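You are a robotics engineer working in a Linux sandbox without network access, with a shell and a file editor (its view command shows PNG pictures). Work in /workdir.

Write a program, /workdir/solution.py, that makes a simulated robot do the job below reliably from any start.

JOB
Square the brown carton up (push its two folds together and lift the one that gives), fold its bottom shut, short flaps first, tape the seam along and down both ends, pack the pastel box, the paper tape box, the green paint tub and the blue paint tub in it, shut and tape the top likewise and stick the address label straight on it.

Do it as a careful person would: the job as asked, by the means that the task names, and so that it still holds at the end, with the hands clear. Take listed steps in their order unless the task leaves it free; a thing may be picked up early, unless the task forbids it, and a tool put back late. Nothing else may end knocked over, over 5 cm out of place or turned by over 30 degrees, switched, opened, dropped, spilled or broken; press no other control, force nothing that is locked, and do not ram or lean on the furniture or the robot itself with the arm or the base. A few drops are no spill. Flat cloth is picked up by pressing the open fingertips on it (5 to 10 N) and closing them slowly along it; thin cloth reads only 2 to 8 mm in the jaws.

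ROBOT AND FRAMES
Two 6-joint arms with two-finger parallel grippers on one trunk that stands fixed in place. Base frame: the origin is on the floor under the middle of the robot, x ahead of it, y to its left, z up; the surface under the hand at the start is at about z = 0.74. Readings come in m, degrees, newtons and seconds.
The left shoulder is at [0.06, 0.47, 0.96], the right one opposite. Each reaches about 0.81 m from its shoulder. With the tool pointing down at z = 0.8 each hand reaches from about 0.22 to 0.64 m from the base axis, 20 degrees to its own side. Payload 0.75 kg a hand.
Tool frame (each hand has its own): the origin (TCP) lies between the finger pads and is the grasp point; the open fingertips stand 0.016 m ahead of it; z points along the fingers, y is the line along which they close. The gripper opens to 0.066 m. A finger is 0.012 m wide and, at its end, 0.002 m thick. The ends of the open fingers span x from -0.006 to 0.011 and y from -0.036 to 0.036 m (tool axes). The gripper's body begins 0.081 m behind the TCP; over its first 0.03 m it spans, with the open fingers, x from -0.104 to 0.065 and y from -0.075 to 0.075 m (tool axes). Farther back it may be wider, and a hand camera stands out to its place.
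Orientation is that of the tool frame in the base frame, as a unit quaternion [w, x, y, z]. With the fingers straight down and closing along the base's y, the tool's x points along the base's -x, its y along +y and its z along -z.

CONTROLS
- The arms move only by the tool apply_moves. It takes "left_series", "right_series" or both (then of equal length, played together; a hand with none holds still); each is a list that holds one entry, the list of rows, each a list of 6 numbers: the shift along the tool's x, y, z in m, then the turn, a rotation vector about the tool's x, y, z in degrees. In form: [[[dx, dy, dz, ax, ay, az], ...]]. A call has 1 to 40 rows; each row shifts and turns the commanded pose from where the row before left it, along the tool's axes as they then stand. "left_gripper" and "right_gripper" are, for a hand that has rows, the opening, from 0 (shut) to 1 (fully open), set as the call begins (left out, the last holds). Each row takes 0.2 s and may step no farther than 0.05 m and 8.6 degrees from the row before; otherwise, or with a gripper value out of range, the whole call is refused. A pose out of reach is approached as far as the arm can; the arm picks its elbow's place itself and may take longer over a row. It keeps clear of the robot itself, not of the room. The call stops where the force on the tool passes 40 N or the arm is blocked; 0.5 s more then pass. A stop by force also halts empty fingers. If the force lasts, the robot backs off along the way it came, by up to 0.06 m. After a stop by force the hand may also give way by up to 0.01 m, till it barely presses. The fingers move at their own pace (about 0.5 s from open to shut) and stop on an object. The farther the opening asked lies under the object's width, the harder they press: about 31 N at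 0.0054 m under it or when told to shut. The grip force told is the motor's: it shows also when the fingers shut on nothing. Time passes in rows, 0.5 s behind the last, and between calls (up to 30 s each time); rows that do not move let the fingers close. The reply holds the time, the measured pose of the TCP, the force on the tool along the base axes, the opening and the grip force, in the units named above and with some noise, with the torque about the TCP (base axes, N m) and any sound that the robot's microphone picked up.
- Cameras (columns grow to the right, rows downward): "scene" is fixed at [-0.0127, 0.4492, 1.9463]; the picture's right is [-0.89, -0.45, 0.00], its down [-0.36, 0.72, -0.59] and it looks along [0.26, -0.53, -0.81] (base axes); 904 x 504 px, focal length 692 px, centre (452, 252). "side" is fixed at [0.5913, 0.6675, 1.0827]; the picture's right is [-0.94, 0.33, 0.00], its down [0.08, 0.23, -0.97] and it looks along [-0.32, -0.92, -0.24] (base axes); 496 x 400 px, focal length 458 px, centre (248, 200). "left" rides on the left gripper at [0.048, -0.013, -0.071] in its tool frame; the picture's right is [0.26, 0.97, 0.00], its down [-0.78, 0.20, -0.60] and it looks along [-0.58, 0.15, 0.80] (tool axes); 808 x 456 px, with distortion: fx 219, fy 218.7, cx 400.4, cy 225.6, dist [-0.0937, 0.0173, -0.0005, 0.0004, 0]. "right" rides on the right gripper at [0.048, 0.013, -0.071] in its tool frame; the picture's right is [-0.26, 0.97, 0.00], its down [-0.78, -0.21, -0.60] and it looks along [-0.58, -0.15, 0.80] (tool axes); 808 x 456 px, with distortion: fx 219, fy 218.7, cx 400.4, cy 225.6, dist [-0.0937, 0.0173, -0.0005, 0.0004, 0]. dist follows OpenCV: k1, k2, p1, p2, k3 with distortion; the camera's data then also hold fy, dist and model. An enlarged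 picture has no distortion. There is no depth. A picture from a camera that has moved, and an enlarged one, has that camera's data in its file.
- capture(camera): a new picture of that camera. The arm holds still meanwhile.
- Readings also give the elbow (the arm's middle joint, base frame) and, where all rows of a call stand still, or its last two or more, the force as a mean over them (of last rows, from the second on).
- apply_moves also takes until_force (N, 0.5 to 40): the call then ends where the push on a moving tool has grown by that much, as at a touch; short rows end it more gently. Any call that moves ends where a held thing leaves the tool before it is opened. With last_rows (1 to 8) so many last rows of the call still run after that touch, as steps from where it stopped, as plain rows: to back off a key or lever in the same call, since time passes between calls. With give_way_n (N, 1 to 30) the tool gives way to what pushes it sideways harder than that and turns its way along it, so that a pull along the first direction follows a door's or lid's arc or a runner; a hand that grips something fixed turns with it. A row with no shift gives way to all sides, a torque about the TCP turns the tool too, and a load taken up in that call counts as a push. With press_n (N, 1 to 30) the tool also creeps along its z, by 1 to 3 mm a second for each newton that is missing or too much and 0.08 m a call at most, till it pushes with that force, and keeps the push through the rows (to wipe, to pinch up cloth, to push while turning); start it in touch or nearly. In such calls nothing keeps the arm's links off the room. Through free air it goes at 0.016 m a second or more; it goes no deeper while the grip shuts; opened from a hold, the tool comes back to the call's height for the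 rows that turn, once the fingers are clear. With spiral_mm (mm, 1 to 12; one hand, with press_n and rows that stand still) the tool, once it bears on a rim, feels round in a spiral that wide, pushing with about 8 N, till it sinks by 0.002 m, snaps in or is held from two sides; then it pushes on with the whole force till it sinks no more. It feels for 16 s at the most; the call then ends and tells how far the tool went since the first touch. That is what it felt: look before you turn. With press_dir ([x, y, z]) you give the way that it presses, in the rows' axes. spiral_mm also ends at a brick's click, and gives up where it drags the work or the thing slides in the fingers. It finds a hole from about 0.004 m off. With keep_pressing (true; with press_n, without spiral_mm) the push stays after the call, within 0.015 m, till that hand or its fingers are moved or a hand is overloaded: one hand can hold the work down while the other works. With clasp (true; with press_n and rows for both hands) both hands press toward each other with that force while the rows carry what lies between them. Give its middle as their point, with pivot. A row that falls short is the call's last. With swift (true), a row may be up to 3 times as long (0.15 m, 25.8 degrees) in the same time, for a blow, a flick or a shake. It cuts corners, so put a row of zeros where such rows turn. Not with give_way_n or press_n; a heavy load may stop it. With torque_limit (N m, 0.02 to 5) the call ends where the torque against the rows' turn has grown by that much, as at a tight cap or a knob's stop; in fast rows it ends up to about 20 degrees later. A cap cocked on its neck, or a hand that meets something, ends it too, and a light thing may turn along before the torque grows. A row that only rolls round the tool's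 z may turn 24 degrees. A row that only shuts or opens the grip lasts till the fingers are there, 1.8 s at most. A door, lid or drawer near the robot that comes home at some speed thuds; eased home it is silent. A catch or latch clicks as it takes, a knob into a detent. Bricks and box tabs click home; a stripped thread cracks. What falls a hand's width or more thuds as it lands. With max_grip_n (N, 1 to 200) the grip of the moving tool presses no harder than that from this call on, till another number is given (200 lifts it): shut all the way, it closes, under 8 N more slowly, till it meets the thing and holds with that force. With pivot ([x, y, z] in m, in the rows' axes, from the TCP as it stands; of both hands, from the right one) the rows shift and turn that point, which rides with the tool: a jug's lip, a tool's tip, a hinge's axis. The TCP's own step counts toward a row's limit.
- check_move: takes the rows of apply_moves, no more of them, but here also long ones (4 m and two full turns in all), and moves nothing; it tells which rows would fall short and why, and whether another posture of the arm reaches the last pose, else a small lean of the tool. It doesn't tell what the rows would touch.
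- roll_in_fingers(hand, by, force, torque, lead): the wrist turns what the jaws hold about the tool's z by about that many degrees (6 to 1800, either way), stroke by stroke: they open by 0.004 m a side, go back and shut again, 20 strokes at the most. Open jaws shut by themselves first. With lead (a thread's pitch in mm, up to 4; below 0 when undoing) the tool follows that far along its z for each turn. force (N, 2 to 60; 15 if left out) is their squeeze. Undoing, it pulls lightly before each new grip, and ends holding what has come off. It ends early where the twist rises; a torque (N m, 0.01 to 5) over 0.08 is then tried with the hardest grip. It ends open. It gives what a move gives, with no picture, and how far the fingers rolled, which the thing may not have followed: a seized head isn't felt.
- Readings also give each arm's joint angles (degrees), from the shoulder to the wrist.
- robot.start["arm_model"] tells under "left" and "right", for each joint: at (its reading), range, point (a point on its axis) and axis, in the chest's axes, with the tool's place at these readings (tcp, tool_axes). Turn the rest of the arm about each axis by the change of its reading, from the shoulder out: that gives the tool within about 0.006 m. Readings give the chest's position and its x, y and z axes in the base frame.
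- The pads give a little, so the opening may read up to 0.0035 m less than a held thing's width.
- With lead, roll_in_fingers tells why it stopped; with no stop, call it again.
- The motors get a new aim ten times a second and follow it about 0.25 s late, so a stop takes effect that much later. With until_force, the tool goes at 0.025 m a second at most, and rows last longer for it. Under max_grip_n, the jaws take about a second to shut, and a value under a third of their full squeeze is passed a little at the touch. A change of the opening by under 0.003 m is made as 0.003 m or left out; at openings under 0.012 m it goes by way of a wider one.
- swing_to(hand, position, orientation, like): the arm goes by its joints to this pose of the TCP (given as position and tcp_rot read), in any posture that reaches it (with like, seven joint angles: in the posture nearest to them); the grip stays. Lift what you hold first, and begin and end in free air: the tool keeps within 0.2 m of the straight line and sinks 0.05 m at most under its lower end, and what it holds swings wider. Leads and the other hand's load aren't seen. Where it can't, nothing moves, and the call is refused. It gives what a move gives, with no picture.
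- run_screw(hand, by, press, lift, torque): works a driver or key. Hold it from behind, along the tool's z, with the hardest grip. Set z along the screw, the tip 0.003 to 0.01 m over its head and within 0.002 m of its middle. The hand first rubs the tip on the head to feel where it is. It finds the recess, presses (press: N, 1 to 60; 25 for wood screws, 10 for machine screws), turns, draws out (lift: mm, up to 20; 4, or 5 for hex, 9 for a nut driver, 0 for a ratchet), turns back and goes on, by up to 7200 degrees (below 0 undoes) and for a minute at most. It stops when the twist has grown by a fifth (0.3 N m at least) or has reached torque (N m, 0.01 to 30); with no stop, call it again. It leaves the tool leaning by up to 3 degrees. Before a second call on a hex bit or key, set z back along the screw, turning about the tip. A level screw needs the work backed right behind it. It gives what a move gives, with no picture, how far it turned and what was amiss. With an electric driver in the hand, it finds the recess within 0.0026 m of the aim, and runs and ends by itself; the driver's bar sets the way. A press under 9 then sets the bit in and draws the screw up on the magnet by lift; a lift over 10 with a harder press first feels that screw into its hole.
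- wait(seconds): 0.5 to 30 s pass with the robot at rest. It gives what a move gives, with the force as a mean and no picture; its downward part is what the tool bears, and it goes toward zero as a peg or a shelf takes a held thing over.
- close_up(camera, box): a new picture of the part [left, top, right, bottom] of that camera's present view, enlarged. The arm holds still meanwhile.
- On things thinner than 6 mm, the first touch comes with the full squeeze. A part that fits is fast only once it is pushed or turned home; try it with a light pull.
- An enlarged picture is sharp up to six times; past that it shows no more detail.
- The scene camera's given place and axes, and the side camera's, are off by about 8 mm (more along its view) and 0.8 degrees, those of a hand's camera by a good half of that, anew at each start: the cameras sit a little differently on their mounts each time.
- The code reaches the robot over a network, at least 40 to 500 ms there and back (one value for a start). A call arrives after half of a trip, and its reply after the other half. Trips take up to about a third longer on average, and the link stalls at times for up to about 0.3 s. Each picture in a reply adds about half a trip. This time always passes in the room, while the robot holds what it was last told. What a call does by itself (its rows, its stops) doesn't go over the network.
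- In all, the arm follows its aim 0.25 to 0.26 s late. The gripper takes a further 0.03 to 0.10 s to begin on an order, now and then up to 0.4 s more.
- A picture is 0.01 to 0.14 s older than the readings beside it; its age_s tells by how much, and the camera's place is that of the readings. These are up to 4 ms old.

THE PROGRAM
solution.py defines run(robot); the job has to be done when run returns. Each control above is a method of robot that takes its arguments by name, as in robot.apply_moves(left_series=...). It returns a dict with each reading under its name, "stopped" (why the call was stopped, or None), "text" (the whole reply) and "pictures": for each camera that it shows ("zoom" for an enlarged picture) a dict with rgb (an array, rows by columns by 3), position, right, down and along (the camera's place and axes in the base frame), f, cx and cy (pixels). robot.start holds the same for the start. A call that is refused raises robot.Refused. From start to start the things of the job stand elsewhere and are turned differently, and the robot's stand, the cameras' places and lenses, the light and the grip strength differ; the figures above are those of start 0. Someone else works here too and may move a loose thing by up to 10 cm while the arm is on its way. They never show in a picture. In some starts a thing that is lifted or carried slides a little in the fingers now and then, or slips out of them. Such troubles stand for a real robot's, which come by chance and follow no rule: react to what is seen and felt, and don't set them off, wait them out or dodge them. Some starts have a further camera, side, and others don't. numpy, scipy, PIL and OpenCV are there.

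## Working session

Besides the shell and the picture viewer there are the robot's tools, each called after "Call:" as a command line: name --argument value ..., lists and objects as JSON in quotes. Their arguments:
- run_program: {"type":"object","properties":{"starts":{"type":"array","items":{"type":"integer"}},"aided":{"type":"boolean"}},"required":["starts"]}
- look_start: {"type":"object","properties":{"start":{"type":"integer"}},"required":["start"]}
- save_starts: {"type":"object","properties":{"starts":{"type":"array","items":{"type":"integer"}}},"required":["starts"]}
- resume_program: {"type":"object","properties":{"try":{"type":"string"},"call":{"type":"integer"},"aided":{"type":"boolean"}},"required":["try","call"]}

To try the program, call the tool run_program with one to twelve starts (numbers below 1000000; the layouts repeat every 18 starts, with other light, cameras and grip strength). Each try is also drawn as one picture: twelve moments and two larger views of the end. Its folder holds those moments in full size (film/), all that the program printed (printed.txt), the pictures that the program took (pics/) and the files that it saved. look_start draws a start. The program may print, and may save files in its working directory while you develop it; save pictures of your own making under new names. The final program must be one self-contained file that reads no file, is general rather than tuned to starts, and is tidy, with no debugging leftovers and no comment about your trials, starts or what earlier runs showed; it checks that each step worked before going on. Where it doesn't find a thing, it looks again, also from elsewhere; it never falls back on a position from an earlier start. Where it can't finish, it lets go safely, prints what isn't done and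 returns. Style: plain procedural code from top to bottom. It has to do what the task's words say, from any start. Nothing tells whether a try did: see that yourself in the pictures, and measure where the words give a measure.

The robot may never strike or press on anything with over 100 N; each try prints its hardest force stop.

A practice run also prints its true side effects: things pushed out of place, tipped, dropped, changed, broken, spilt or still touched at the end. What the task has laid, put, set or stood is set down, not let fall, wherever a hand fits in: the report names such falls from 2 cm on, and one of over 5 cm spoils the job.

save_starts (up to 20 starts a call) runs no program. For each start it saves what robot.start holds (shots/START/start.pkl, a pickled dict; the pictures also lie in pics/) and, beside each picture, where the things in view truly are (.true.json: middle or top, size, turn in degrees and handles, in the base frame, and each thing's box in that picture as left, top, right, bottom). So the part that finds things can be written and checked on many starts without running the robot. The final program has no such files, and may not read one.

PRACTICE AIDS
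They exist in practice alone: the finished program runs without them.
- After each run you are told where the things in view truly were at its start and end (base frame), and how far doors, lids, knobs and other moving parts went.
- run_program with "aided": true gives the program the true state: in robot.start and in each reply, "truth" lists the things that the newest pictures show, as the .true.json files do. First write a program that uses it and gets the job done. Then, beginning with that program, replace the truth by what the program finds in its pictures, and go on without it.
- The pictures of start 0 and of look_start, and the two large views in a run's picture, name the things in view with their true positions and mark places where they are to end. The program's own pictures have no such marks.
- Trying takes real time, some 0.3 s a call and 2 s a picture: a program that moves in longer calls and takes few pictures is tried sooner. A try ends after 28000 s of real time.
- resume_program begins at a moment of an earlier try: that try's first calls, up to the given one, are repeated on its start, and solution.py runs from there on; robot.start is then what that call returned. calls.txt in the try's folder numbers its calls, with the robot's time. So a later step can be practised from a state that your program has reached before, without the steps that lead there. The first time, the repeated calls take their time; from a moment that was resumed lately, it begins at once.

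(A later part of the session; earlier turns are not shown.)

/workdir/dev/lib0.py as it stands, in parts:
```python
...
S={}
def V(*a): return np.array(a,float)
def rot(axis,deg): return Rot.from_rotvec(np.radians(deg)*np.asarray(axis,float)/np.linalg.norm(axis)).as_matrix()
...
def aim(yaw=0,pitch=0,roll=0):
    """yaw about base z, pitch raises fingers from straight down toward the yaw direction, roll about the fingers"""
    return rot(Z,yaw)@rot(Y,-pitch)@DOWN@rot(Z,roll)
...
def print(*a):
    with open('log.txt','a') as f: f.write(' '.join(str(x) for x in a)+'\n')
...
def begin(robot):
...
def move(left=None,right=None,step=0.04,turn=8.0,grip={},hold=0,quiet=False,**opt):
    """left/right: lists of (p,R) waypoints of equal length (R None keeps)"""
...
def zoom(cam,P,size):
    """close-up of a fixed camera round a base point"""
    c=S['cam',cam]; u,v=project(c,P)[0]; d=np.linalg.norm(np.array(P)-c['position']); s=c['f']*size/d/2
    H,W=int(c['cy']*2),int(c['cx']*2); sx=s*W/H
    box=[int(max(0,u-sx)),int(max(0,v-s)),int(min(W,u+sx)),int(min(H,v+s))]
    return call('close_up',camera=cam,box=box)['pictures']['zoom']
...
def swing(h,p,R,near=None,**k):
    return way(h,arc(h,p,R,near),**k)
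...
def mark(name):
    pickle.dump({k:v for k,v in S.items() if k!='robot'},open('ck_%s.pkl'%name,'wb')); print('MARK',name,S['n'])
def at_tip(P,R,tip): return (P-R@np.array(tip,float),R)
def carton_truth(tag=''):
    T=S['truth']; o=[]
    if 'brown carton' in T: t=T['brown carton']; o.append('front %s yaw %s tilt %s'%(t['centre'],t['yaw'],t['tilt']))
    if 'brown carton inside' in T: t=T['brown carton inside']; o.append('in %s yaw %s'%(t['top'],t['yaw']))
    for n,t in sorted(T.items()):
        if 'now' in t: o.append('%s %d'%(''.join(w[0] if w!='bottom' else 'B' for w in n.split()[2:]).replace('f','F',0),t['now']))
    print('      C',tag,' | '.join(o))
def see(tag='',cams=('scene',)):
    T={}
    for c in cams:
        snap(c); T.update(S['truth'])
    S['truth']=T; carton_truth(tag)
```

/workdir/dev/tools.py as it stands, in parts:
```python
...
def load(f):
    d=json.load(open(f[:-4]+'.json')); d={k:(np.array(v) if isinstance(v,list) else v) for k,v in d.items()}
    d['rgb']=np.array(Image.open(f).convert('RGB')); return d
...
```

View /workdir/pics/a.png

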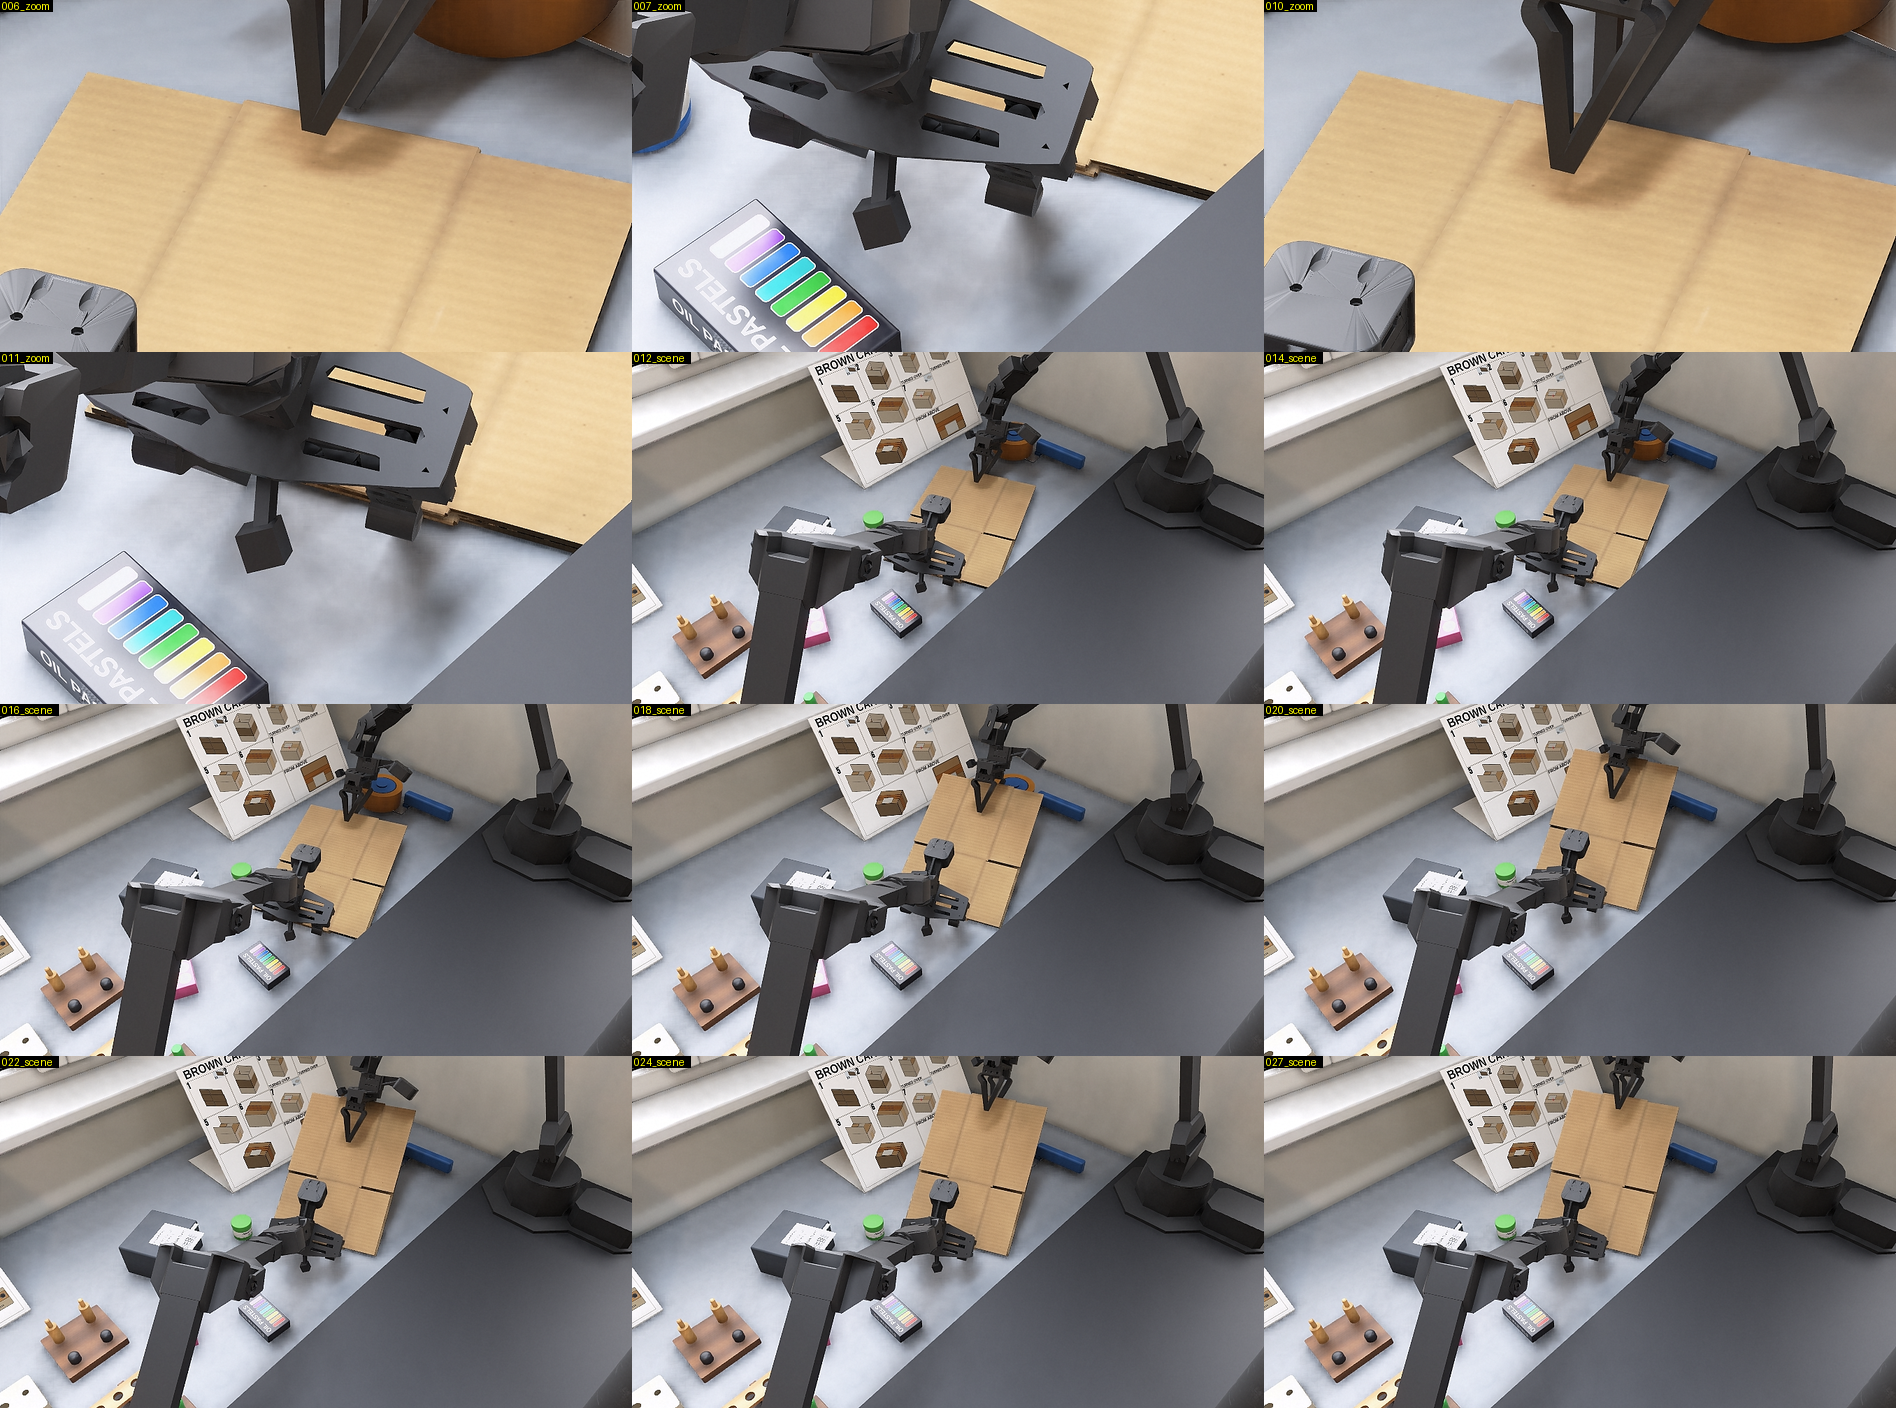

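```bash
cd /workdir; ls; cat dev/lib0.py; cat dev/e3.py; cat dev/b.py; ls tries* runs* 2>/dev/null
```

```text
dev
pics
runs
shots
solution.py
start0
import numpy as np, cv2, json, pickle
from scipy.spatial.transform import Rotation as Rot
HANDS=('left','right')
X,Y,Z=np.eye(3)
S={}
def V(*a): return np.array(a,float)
def rot(axis,deg): return Rot.from_rotvec(np.radians(deg)*np.asarray(axis,float)/np.linalg.norm(axis)).as_matrix()
DOWN=np.array([[-1.,0,0],[0,1,0],[0,0,-1]])
def aim(yaw=0,pitch=0,roll=0):
    """yaw about base z, pitch raises fingers from straight down toward the yaw direction, roll about the fingers"""
    return rot(Z,yaw)@rot(Y,-pitch)@DOWN@rot(Z,roll)
LOG=[]
def print(*a):
    with open('log.txt','a') as f: f.write(' '.join(str(x) for x in a)+'\n')
def note(r):
    S['n']=S.get('n',0)+1
    for h in HANDS:
        if h+'_position' in r:
            w,x,y,z=r[h+'_tcp_rot']
            S['at',h]=(np.array(r[h+'_position']),Rot.from_quat([x,y,z,w]).as_matrix())
            S['f',h]=np.array(r.get(h+'_mean force',r[h+'_wrist_force']))
            S['gap',h]=r[h+'_finger_gap']; S['q',h]=r[h+'_joint angles']
    if r.get('truth'): S['truth']={t['name']:t for t in r['truth']}
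    return r
def begin(robot):
    S['robot']=robot
    if RESUME:
        import base64,zlib
        S.update(pickle.loads(zlib.decompress(base64.b64decode(RESUME)))); return
    note(robot.start); S['n']=0
    for c in ('scene','side'):
        if c in robot.start['pictures']: S['cam',c]={k:v for k,v in robot.start['pictures'][c].items() if k!='rgb'}
    for h in HANDS:
        if ('at',h) in S: S['cmd',h]=S['at',h]
def call(name,**k):
    return note(getattr(S['robot'],name)(**k))
def show(tag='',hs=HANDS):
    for h in hs:
        if ('at',h) not in S: continue
        p,R=S['at',h]; c,C=S['cmd',h]
        print('%3d %s %s at %s err %s ang %s F %s gap %.4f q %s'%(S['n'],tag,h[0],np.round(p,4),np.round((p-c)*1000,1),np.round(np.degrees(Rot.from_matrix(R@C.T).as_rotvec()),1),np.round(S['f',h],1),S['gap',h],np.round(np.delete(S['q',h],2)).astype(int)))
def move(left=None,right=None,step=0.04,turn=8.0,grip={},hold=0,quiet=False,**opt):
    """left/right: lists of (p,R) waypoints of equal length (R None keeps)"""
    ways={h:(w if isinstance(w,list) else [w]) for h,w in (('left',left),('right',right)) if w is not None}
    cur={h:S['cmd',h] for h in ways}
    poses={h:[cur[h]] for h in ways}
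    for i in range(max(len(w) for w in ways.values())):
        nxt={}
        n=1
        for h,w in ways.items():
            p,R=w[min(i,len(w)-1)]
            p=cur[h][0] if p is None else np.array(p,float); R=cur[h][1] if R is None else R
            v=Rot.from_matrix(cur[h][1].T@R).as_rotvec()
            nxt[h]=(p,R,v)
            n=max(n,int(np.ceil(np.linalg.norm(p-cur[h][0])/step-1e-6)),int(np.ceil(np.degrees(np.linalg.norm(v))/turn-1e-6)))
        for h in ways:
            p,R,v=nxt[h]
            for k in range(1,n+1):
                poses[h].append((cur[h][0]+(p-cur[h][0])*k/n,cur[h][1]@Rot.from_rotvec(v*k/n).as_matrix()))
            cur[h]=(p,R)
    for h in ways: poses[h]+=[poses[h][-1]]*hold
    N=len(next(iter(poses.values())))-1
    for a in range(0,N,40):
        b=min(a+40,N); args=dict(opt)
        for h in ways:
            rows=[]
            for (p0,R0),(p1,R1) in zip(poses[h][a:b],poses[h][a+1:b+1]):
                rows.append([float(x) for x in np.r_[R0.T@(p1-p0),np.degrees(Rot.from_matrix(R0.T@R1).as_rotvec())]])
            args[h+'_series']=[rows]
            if h in grip: args[h+'_gripper']=float(np.clip(grip[h]/0.066,0,1))
        r=call('apply_moves',**args)
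        for h in ways: S['cmd',h]=poses[h][b]
        extra=[l for l in r['text'].split('\n') if not any(s in l for s in ('time_s','_position','_tcp_rot','_wrist_','_gap','_gripper_force','_joint angles','_elbow','chest','joints allow','mean force'))]
        if extra or r['stopped']: print('   >>',r['stopped'],extra)
        short='out of reach' in r['text']
        if short: r['stopped']='short'
        if r['stopped'] or 'press_n' in opt or 'give_way_n' in opt:
            if not quiet: show('stop',ways)
            for h in ways: S['cmd',h]=S['at',h]
            if r['stopped']: return r
    if not quiet: show('',ways)
    return r
def go(h,p=None,R=None,grip=None,**k):
    return move(**{h:[(p,R)]},grip={} if grip is None else {h:grip},**k)
def way(h,pts,grip=None,**k):
    return move(**{h:pts},grip={} if grip is None else {h:grip},**k)
def snap(cam):
    return call('capture',camera=cam)['pictures'][cam]
def project(pic,P):
    d=np.atleast_2d(P)-pic['position']
    x=d@pic['right'];y=d@pic['down'];z=d@pic['along']
    x=x/z;y=y/z
    if 'dist' in pic:
        k1,k2,p1,p2,k3=pic['dist'];r2=x*x+y*y;s=1+k1*r2+k2*r2*r2+k3*r2**3
        x,y=x*s+2*p1*x*y+p2*(r2+2*x*x),y*s+p1*(r2+2*y*y)+2*p2*x*y
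    return np.c_[pic['f']*x+pic['cx'],pic.get('fy',pic['f'])*y+pic['cy']]
def zoom(cam,P,size):
    """close-up of a fixed camera round a base point"""
    c=S['cam',cam]; u,v=project(c,P)[0]; d=np.linalg.norm(np.array(P)-c['position']); s=c['f']*size/d/2
    H,W=int(c['cy']*2),int(c['cx']*2); sx=s*W/H
    box=[int(max(0,u-sx)),int(max(0,v-s)),int(min(W,u+sx)),int(min(H,v+s))]
    return call('close_up',camera=cam,box=box)['pictures']['zoom']
def truth(*keys):
    for n,t in S.get('truth',{}).items():
        if any(k in n for k in keys): print('      T',n,{k:v for k,v in t.items() if k not in('name','box','moves','shut_open','handles')})
np.set_printoptions(suppress=True,linewidth=200)
def hzoom(h,P,size):
    c=snap(h); u,v=project(c,P)[0]; d=np.linalg.norm(np.array(P)-c['position']); s=c['f']*size/d/2
    H,W=456,808; sx=s*W/H
    box=[int(max(0,u-sx)),int(max(0,v-s)),int(min(W,u+sx)),int(min(H,v+s))]
    return call('close_up',camera=h,box=box)['pictures']['zoom']
def settle(h,p,R=None,n=2,tol=0.002):
    """close the loop on the reading"""
    for _ in range(n):
        a,A=S['at',h]; c,C=S['cmd',h]
        if np.linalg.norm(a-p)<tol: break
        go(h,c+(p-a),C if R is None else R@A.T@C,hold=1)
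def gun_R(dyaw,beta):
    """gun axes for pulling toward yaw dyaw with the handle beta above level"""
    d=rot(Z,dyaw)@X; b=np.radians(beta)
    x=-d*np.cos(b)-Z*np.sin(b); y=-d*np.sin(b)+Z*np.cos(b)
    return np.c_[x,y,np.cross(x,y)]
LIM=np.array([[-175,175],[-104,70],[2,178],[-175,175],[-105,126],[-175,175]],float)
def shoulder(h): return V(0.06,0.47 if h=='left' else -0.47,0.96)
def fk(h,q):
    s=-1 if h=='left' else 1
    R=rot(Z,s*q[0]); p=shoulder(h); pts=[p]
    R=R@rot(Y,q[1]); p=p+R@V(0.06,0,0.3); pts.append(p)
    R=R@rot(Y,q[2]-90); p=p+R@V(0.3,0,0); pts.append(p)
    R=R@rot(X,s*q[3])@rot(Y,q[4])@rot(X,s*q[5]); p=p+R@V(0.2,0,0); pts.append(p)
    return p,R@np.array([[0,0,1],[0,1,0],[-1,0,0.]]),pts
def ik(h,p,R,near=None):
    s=-1 if h=='left' else 1
    w=p-0.2*R[:,2]-shoulder(h)
    q0=np.degrees(np.arctan2(w[1],w[0])); r=np.hypot(w[0],w[1]); d=np.hypot(r,w[2]); a=np.hypot(.06,.3); b=0.3
    if d>a+b-1e-4: return None
    el=np.degrees(np.arctan2(w[2],r))+np.degrees(np.arccos((a*a+d*d-b*b)/(2*a*d)))
    q1=np.degrees(np.arctan2(.3,.06))-el
    inner=np.degrees(np.arccos((a*a+b*b-d*d)/(2*a*b)))
    q2=(180-inner)-el-q1+90
    M=(rot(Z,q0)@rot(Y,q1+q2-90)).T@R@np.array([[0,0,1],[0,1,0],[-1,0,0.]]).T
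    import warnings
    with warnings.catch_warnings():
        warnings.simplefilter('ignore'); e=Rot.from_matrix(M).as_euler('XYX',degrees=True)
    wrap=lambda a:(a+180)%360-180
    c=[V(s*q0,q1,q2,s*e[0],e[1],s*e[2]),V(s*q0,q1,q2,wrap(s*e[0]+180),-e[1],wrap(s*e[2]+180))]
    ref=V(0,0,90,0,80,0) if near is None else near
    return min(c,key=lambda q:np.abs(q-ref)[3:].sum())
def okq(q): return q is not None and (q>=LIM[:,0]).all() and (q<=LIM[:,1]).all()

def joints(h):
    return ik(h,*S['cmd',h],near=np.delete(S['q',h],2))
def arc(h,p,R,near=None):
    q0=joints(h); q1=ik(h,p,R,q0 if near is None else near)
    if not okq(q1): print('BAD IK',h,p,q1)
    n=int(np.ceil(np.abs(q1-q0).max()/4))+1
    return [fk(h,q0+(q1-q0)*k/n)[:2] for k in range(1,n+1)]
def swing(h,p,R,near=None,**k):
    return way(h,arc(h,p,R,near),**k)
def gun_truth():
    t=S['truth'].get('blue tape gun')
    if t: print('      gun',t['centre'],'yaw',t['yaw'],'tilt',t['tilt'],t['foot_top_z'])
def look_R(h,eye,target):
    """tool pose whose camera stands at eye and looks at target, fingers below the line of sight"""
    d=target-eye; yaw=np.degrees(np.arctan2(d[1],d[0])); el=np.degrees(np.arctan2(np.hypot(d[0],d[1]),-d[2]))
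    R=aim(yaw,el-10)
    return eye-R@V(.048,-.013 if h=='left' else .013,-.071),R
def pzoom(h,P,size):
    p,R=S['at',h]; s=1 if h=='right' else -1
    c=dict(position=p+R@V(.048,.013*s,-.071),right=R@V(-.26*s,.97,0),down=R@V(-.78,-.21*s,-.6),along=R@V(-.58,-.15*s,.8),f=219.,cx=400.4,cy=225.6,dist=[-0.0937,0.0173,0,0,0])
    u,v=project(c,P)[0]; d=np.linalg.norm(np.array(P)-c['position']); s=c['f']*size/d/2; sx=s*808/456
    return call('close_up',camera=h,box=[int(max(0,u-sx)),int(max(0,v-s)),int(min(808,u+sx)),int(min(456,v+s))])['pictures']['zoom']

def mark(name):
    pickle.dump({k:v for k,v in S.items() if k!='robot'},open('ck_%s.pkl'%name,'wb')); print('MARK',name,S['n'])
def at_tip(P,R,tip): return (P-R@np.array(tip,float),R)
def carton_truth(tag=''):
    T=S['truth']; o=[]
    if 'brown carton' in T: t=T['brown carton']; o.append('front %s yaw %s tilt %s'%(t['centre'],t['yaw'],t['tilt']))
    if 'brown carton inside' in T: t=T['brown carton inside']; o.append('in %s yaw %s'%(t['top'],t['yaw']))
    for n,t in sorted(T.items()):
        if 'now' in t: o.append('%s %d'%(''.join(w[0] if w!='bottom' else 'B' for w in n.split()[2:]).replace('f','F',0),t['now']))
    print('      C',tag,' | '.join(o))
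def see(tag='',cams=('scene',)):
    T={}
    for c in cams:
        snap(c); T.update(S['truth'])
    S['truth']=T; carton_truth(tag)
def run(robot):
    begin(robot)
    yaw=-66.4; u=rot(Z,yaw)@X; c=V(0.351,-0.136,0.74)
    Lf=c-0.101*u; Rf=c+0.241*u
    LT=(0.011,0,0.016); RT=(0.002,0.033,0.016)
    RL=aim(yaw,25); RR=aim(yaw+180,25,-90)
    print(RR)
    swing('left',*at_tip(Lf-0.02*u+0.08*Z,RL,LT))
    swing('right',*at_tip(Rf+0.02*u+0.10*Z,RR,RT))
    move(left=at_tip(Lf-0.02*u+0.02*Z,RL,LT),right=at_tip(Rf+0.02*u+0.02*Z,RR,RT),step=0.02)
    move(left=at_tip(Lf-0.02*u-0.006*Z,RL,LT),right=at_tip(Rf+0.02*u-0.006*Z,RR,RT),step=0.005,hold=2)
    zoom('scene',Rf,0.15); zoom('scene',Lf,0.15)
    mark('a')
    move(left=at_tip(Lf-0.005*u-0.004*Z,RL,LT),right=at_tip(Rf-0.015*u-0.004*Z,RR,RT),step=0.005,hold=2)
    zoom('scene',Rf,0.15); zoom('scene',Lf,0.15); see('push')
    for th in (10,25,45,70,90):
        t=np.radians(th); s=0.14*(1-np.cos(t))
        RL=aim(yaw,25+max(0,th-25)*25/65)
        move(left=at_tip(Lf+(s-0.005)*u-0.004*Z,RL,LT),right=at_tip(Rf-0.015*u+(0.14*np.sin(t)-0.015)*Z,RR,RT),step=0.008,hold=2)
        see(th)
    mark('b')
    move(right=at_tip(Rf+0.03*u+0.2*Z,RR,RT),step=0.01)
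    see('free')
    call('wait',seconds=5); see('5s')
#!/usr/bin/env python3
"""b.py exp [run ck]: builds solution.py"""
import sys,pickle,base64,zlib,glob
res=None
if len(sys.argv)>2:
    run=glob.glob('/workdir/runs/%s_*'%sys.argv[2].zfill(3))[0]
    raw=open(run+'/ck_%s.pkl'%sys.argv[3],'rb').read(); res=base64.b64encode(zlib.compress(raw)).decode()
    print('resume try',run.split('/')[-1],'call',pickle.loads(raw)['n'])
src='RESUME=%r\n'%res+open('/workdir/dev/lib0.py').read()+open('/workdir/dev/%s.py'%sys.argv[1]).read()
compile(src,'s','exec')
open('/workdir/solution.py','w').write(src)
runs:
002_start0
003_start0
004_start7
005_start7
006_start7
007_start7
008_start7
009_start7
010_start7
```

```bash
cd /workdir; cat runs/010_start7/log.txt; ls runs/010_start7 runs/010_start7/pics runs/010_start7/film; cat runs/010_start7/printed.txt | head -50; cat dev/m.py
```

```text
[[ 0.91636273  0.36283945 -0.16919481]
 [ 0.40034903 -0.83050668  0.38727162]
 [-0.         -0.42261826 -0.90630779]]
  1  l at [ 0.3075 -0.0286  0.8486] err [ 3.7 -0.5  9.5] ang [-0.5 -0.5  0.1] F [0.6 0.9 4.7] gap 0.0661 q [63 33 88  2 34 -4]
  2  r at [ 0.4469 -0.3525  0.8748] err [2.5 2.3 6.4] ang [ 0.4 -0.8  0.6] F [3.7 0.3 5.3] gap 0.0661 q [  5  22 100  26  68 149]
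  3  l at [ 0.3069 -0.0298  0.7889] err [ 3.1 -1.7  9.8] ang [-0.4 -0.7  0.3] F [ 2.3 -2.4  5.1] gap 0.0661 q [63 39 89  2 26 -4]
  3  r at [ 0.4488 -0.353   0.7965] err [4.4 1.8 8.1] ang [ 0.5 -0.7  0.2] F [4.4 0.2 4.4] gap 0.0661 q [  5  31 103  29  57 143]
  4  l at [ 0.3053 -0.0278  0.7588] err [1.5 0.3 5.7] ang [ 0.1 -0.3  0.3] F [-4.9 10.4  5.4] gap 0.0661 q [63 43 89  2 23 -5]
  4  r at [ 0.4483 -0.3507  0.7705] err [3.9 4.1 8.1] ang [ 0.8 -0.6  0.2] F [-0.3  1.4  7.5] gap 0.0654 q [  5  35 103  30  54 141]
MARK a 6
  7  l at [ 0.3113 -0.0409  0.7582] err [1.5 0.9 3.1] ang [ 0.1 -0.1  0.4] F [-7.4 15.6  5. ] gap 0.0661 q [64 45 85  2 26 -4]
  7  r at [ 0.4385 -0.3312  0.7677] err [ 8.1 -8.5  3.3] ang [ 0.1 -0.7 -0.8] F [13.2 -7.6  3.4] gap 0.0661 q [  8  34 105  32  51 143]
      C push front [0.353, -0.136, 0.743] yaw -68.0 tilt 0 | in [0.312, -0.153, 0.815] yaw -68.0 | bBf 0 | btf 0 | bw 178 | fBf 0 | ftf 0 | lBf 0 | ltf 0 | lw 2
 11  l at [ 0.3114 -0.0407  0.7581] err [0.7 3.1 3. ] ang [ 0.6 -0.1 -0.1] F [-11.2  23.2   8.6] gap 0.0661 q [64 45 84  2 26 -5]
 11  r at [ 0.4363 -0.3317  0.772 ] err [ 5.9 -9.  -5.8] ang [-0.3  0.  -1. ] F [15.8 -6.2 -8.4] gap 0.0661 q [  8  33 105  31  52 144]
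      C 10 front [0.352, -0.135, 0.744] yaw -68.0 tilt 1 | in [0.311, -0.151, 0.816] yaw -68.0 | bBf 0 | btf 0 | bw 178 | fBf 0 | ftf 0 | lBf 0 | ltf 0 | lw 2
   >> stopped in row 6 (left hand): the force on the tool passed its limit at 40 N (the readings are from after the stop); the commanded pose is now the measured one ['stops so far: 1, the hardest at 40 N', 'stopped in row 6 (left hand): the force on the tool passed its limit at 40 N (the readings are from after the stop); the commanded pose is now the measured one']
 13 stop l at [ 0.3142 -0.0461  0.758 ] err [-0.9  7.7  2.9] ang [ 1.5  0.2 -0.2] F [ 1.8 -4.9  1.9] gap 0.0657 q [64 46 81  2 29 -5]
 13 stop r at [ 0.4375 -0.3365  0.8036] err [  7.1 -13.8  -9. ] ang [-0.7 -0.5 -1.2] F [-2.9 -1.6  3.8] gap 0.0661 q [  8  29 105  29  56 147]
      C 25 front [0.355, -0.141, 0.753] yaw -68.0 tilt 6 | in [0.31, -0.151, 0.824] yaw -68.0 | bBf 0 | btf 0 | bw 178 | fBf 0 | ftf 0 | lBf 0 | ltf 0 | lw 2
   >> None ['stops so far: 1, the hardest at 40 N']
 15  l at [ 0.3256 -0.0745  0.7595] err [0.4 2.5 4.1] ang [ 0.3  0.  -0. ] F [-7.2 14.7  5.8] gap 0.0661 q [64 48 80  4 19 -6]
 15  r at [ 0.4275 -0.3253  0.8394] err [ -2.9  -2.6 -13. ] ang [-0.4  1.4 -0.5] F [ 0.8 -2.8 -6.4] gap 0.0661 q [ 10  24 105  28  62 151]
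      C 45 front [0.367, -0.167, 0.776] yaw -68.0 tilt 20 | in [0.316, -0.161, 0.844] yaw -68.0 | bBf 0 | btf 0 | bw 178 | fBf 0 | ftf 0 | lBf 0 | ltf 0 | lw 2
   >> None ['stops so far: 1, the hardest at 40 N']
 17  l at [ 0.346  -0.1185  0.7614] err [1.6 2.4 6.2] ang [0.5 0.2 0.1] F [-11.7  22.9  10.7] gap 0.0661 q [ 64  54  72   8  12 -10]
 17  r at [ 0.4302 -0.3288  0.8739] err [ -0.2  -6.1 -11.1] ang [-0.6  1.  -0.9] F [-1.1 -6.3 -3.5] gap 0.0661 q [  9  20 103  26  66 154]
      C 70 front [0.385, -0.202, 0.793] yaw -67.0 tilt 31 | in [0.33, -0.184, 0.855] yaw -67.0 | bBf 0 | btf 0 | bw 178 | fBf 0 | ftf 0 | lBf 0 | ltf 0 | lw 2
   >> stopped in row 5 (left hand): the force on the tool passed its limit at 40 N (the readings are from after the stop); the commanded pose is now the measured one ['stops so far: 2, the hardest at 40 N', 'stopped in row 5 (left hand): the force on the tool passed its limit at 40 N (the readings are from after the stop); the commanded pose is now the measured one']
 19 stop l at [ 0.3535 -0.1347  0.759 ] err [-9.  27.7  4.3] ang [ 4.6  1.9 -0.3] F [  9.6 -16.2  -3.3] gap 0.0661 q [ 64  57  67  12  10 -14]
 19 stop r at [ 0.4385 -0.3397  0.8872] err [  8.1 -17.   -6.2] ang [-1.  -1.1 -2.1] F [ 5.7 -1.5  4.3] gap 0.0661 q [  8  19 102  25  67 154]
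      C 90 front [0.394, -0.218, 0.798] yaw -67.0 tilt 34 | in [0.337, -0.198, 0.857] yaw -67.0 | bBf 0 | btf 0 | bw 178 | fBf 0 | ftf 0 | lBf 0 | ltf 0 | lw 2
MARK b 20
   >> None ['stops so far: 2, the hardest at 40 N']
 21  r at [ 0.4446 -0.3605  0.9518] err [ -3.8   3.4 -16.6] ang [0.  2.4 0.2] F [-2.7  1.4 -7.4] gap 0.0661 q [  4  17  92  24  83 155]
      C free front [0.393, -0.215, 0.801] yaw -67.0 tilt 37 | in [0.335, -0.193, 0.859] yaw -67.0 | bBf 0 | btf 0 | bw 178 | fBf 0 | ftf 0 | lBf 0 | ltf 0 | lw 2
      C 5s front [0.393, -0.215, 0.802] yaw -67.0 tilt 37 | in [0.335, -0.192, 0.859] yaw -67.0 | bBf 0 | btf 0 | bw 178 | fBf 0 | ftf 0 | lBf 0 | ltf 0 | lw 2
runs/010_start7:
calls.txt
ck_a.pkl
ck_b.pkl
film
film.png
log.txt
pics
printed.txt
solution.py

runs/010_start7/film:
00_0s.png
01_11s.png
02_18s.png
03_18s.png
04_19s.png
05_21s.png
06_26s.png
07_27s.png
08_30s.png
09_36s.png
10_36s.png
11_36s.png

runs/010_start7/pics:
000_left.json
000_left.png
000_right.json
000_right.png
000_scene.json
000_scene.png
000_side.json
000_side.png
006_zoom.json
006_zoom.png
007_zoom.json
007_zoom.png
010_zoom.json
010_zoom.png
011_zoom.json
011_zoom.png
012_scene.json
012_scene.png
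014_scene.json
014_scene.png
016_scene.json
016_scene.png
018_scene.json
018_scene.png
020_scene.json
020_scene.png
022_scene.json
022_scene.png
024_scene.json
024_scene.png
027_scene.json
027_scene.png
#!/usr/bin/env python3
"""m.py out cols scale file... : montage"""
import sys
from PIL import Image, ImageDraw
out,cols,sc=sys.argv[1],int(sys.argv[2]),float(sys.argv[3])
fs=sys.argv[4:]
ims=[]
for f in fs:
    crop=None
    if '@' in f:
        f,c=f.split('@'); crop=[int(v) for v in c.split(',')]
    im=Image.open(f).convert('RGB')
    if crop: im=im.crop(crop)
    im=im.resize((int(im.width*sc),int(im.height*sc)),Image.LANCZOS)
    d=ImageDraw.Draw(im); t=f.split('/')[-1][:-4]; d.rectangle([0,0,6*len(t)+4,11],fill='black'); d.text((2,0),t,fill='yellow')
    ims.append(im)
w=max(i.width for i in ims);h=max(i.height for i in ims)
rows=(len(ims)+cols-1)//cols
M=Image.new('RGB',(w*cols,h*rows))
for k,i in enumerate(ims): M.paste(i,((k%cols)*w,(k//cols)*h))
M.save(out); print(M.size)
```

View /workdir/start0/pics/000_scene.png

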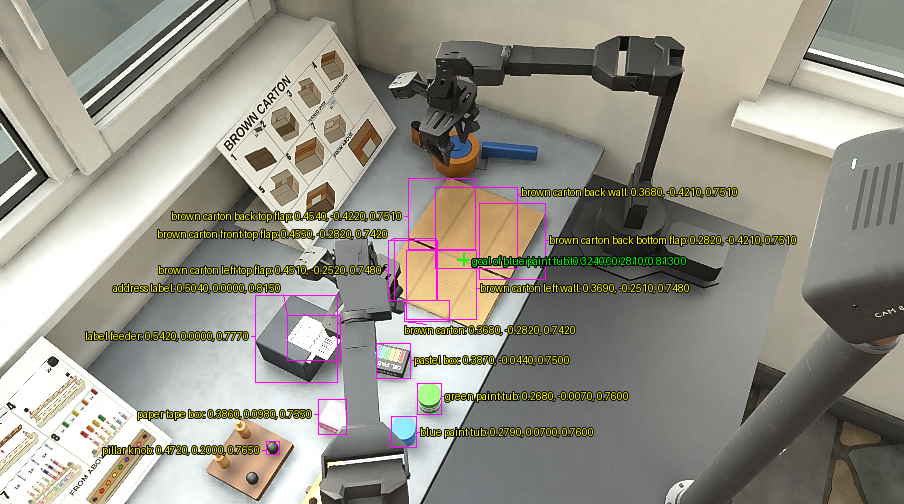

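```bash
cd /workdir; python3 dev/m.py pics/t.png 2 0.75 runs/010_start7/pics/{006,007,010,011}_zoom.png; python3 - <<'E'
import json
t=json.load(open('/workdir/shots/7/pics/000_scene.true.json'))
print(type(t))
for x in (t if isinstance(t,list) else t.get('things',t)):
    if 'carton' in x['name']: print(x)
E
```

```text
(1356, 756)
<class 'dict'>
{'name': 'brown carton', 'centre': [0.351, -0.136, 0.742], 'size': [0.2, 0.101, 0.004], 'yaw': -66.0, 'tilt': 0, 'foot_top_z': [0.74, 0.743], 'box': [405, 260, 503, 332]}
{'name': 'brown carton inside', 'top': [0.311, -0.154, 0.813], 'size': [0.188, 0.128], 'yaw': -66.0}
{'name': 'brown carton back wall', 'centre': [0.407, -0.264, 0.751], 'moves': 'turns', 'axis': [-0.92, -0.4, 0.0], 'pivot': [0.447, -0.356, 0.749], 'now': 178.0, 'shut_open': [90.0, 0.0], 'box': [439, 169, 537, 260]}
{'name': 'brown carton back top flap', 'centre': [0.486, -0.23, 0.751], 'handles': [[0.511, -0.219, 0.751]], 'moves': 'turns', 'axis': [-0.4, 0.92, 0.0], 'pivot': [0.454, -0.244, 0.751], 'now': 0.0, 'shut_open': [90.0, 0.0], 'box': [398, 163, 479, 244]}
{'name': 'brown carton back bottom flap', 'centre': [0.328, -0.299, 0.751], 'handles': [[0.316, -0.339, 0.751]], 'moves': 'turns', 'axis': [0.4, -0.92, 0.0], 'pivot': [0.361, -0.285, 0.751], 'now': 0.0, 'shut_open': [90.0, 0.0], 'box': [503, 182, 577, 270]}
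{'name': 'brown carton front top flap', 'centre': [0.431, -0.102, 0.742], 'handles': [[0.456, -0.091, 0.742]], 'moves': 'turns', 'axis': [0.4, -0.92, 0.0], 'pivot': [0.398, -0.116, 0.742], 'now': 0.0, 'shut_open': [90.0, 0.0], 'box': [361, 235, 439, 312]}
{'name': 'brown carton left wall', 'centre': [0.339, -0.108, 0.748], 'moves': 'turns', 'axis': [-0.92, -0.4, 0.0], 'pivot': [0.367, -0.173, 0.749], 'now': 2.0, 'shut_open': [90.0, 0.0], 'box': [407, 245, 500, 330]}
{'name': 'brown carton front bottom flap', 'centre': [0.272, -0.17, 0.742], 'handles': [[0.234, -0.152, 0.742]], 'moves': 'turns', 'axis': [-0.4, 0.92, 0.0], 'pivot': [0.305, -0.156, 0.742], 'now': 0.0, 'shut_open': [90.0, 0.0], 'box': [474, 249, 557, 339]}
{'name': 'brown carton left top flap', 'centre': [0.415, -0.076, 0.748], 'handles': [[0.44, -0.065, 0.748]], 'moves': 'turns', 'axis': [-0.4, 0.92, -0.03], 'pivot': [0.382, -0.09, 0.748], 'now': 0.0, 'shut_open': [90.0, 0.0], 'box': [363, 236, 441, 311]}
{'name': 'brown carton left bottom flap', 'centre': [0.264, -0.141, 0.748], 'handles': [[0.248, -0.173, 0.749]], 'moves': 'turns', 'axis': [0.4, -0.92, 0.03], 'pivot': [0.297, -0.127, 0.748], 'now': 0.0, 'shut_open': [90.0, 0.0], 'box': [471, 260, 545, 338]}
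```

View /workdir/pics/t.png

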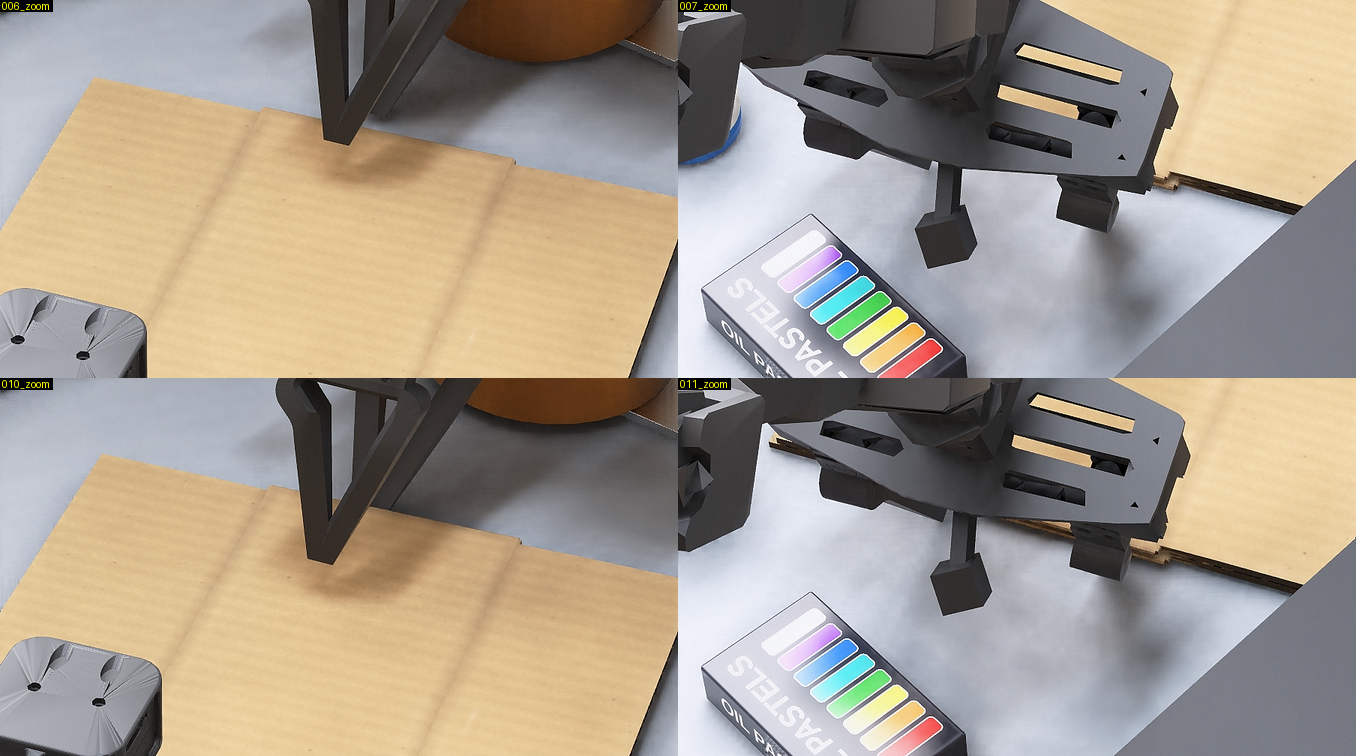

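```bash
cd /workdir; sed -i "s/'joints allow','mean force'))\]/'joints allow','mean force','stops so far','stopped in row'))]/" dev/lib0.py
cat > dev/e4.py <<'E'
def run(robot):
    begin(robot)
    yaw=-66.4; u=rot(Z,yaw)@X; c=V(0.351,-0.136,0.74)
    Lf=c-0.101*u; Rf=c+0.241*u
    T=(0.002,0,0.016)
    RL=aim(yaw,15,90); RR=aim(yaw+180,5,-90)
    swing('left',*at_tip(Lf-0.02*u+0.08*Z,RL,T),grip=0)
    swing('right',*at_tip(Rf+0.02*u+0.10*Z,RR,T),grip=0)
    move(left=at_tip(Lf-0.02*u+0.02*Z,RL,T),right=at_tip(Rf+0.02*u+0.02*Z,RR,T),step=0.02)
    move(left=at_tip(Lf-0.02*u-0.004*Z,RL,T),right=at_tip(Rf+0.02*u-0.006*Z,RR,T),step=0.005,hold=2)
    see('down')
    move(left=at_tip(Lf-0.003*u-0.003*Z,RL,T),right=at_tip(Rf-0.008*u-0.005*Z,RR,T),step=0.005,hold=2)
    carton_truth('touch'); zoom('scene',Rf,0.1); zoom('scene',Lf,0.1); see('touch')
    mark('a')
    for n in (10,18,26):
        move(left=[(None,None)],right=[(None,None)],hold=10,press_n=n,clasp=True); carton_truth('clasp %d'%n)
    for k in range(5):
        move(left=[(None,None)],right=[(S['cmd','right'][0]+0.015*Z,None)],step=0.003,hold=5,press_n=20,clasp=True); carton_truth('lift')
    see('end'); zoom('scene',Rf,0.2)
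E
python3 dev/b.py e4
```

```text
(no output)
```

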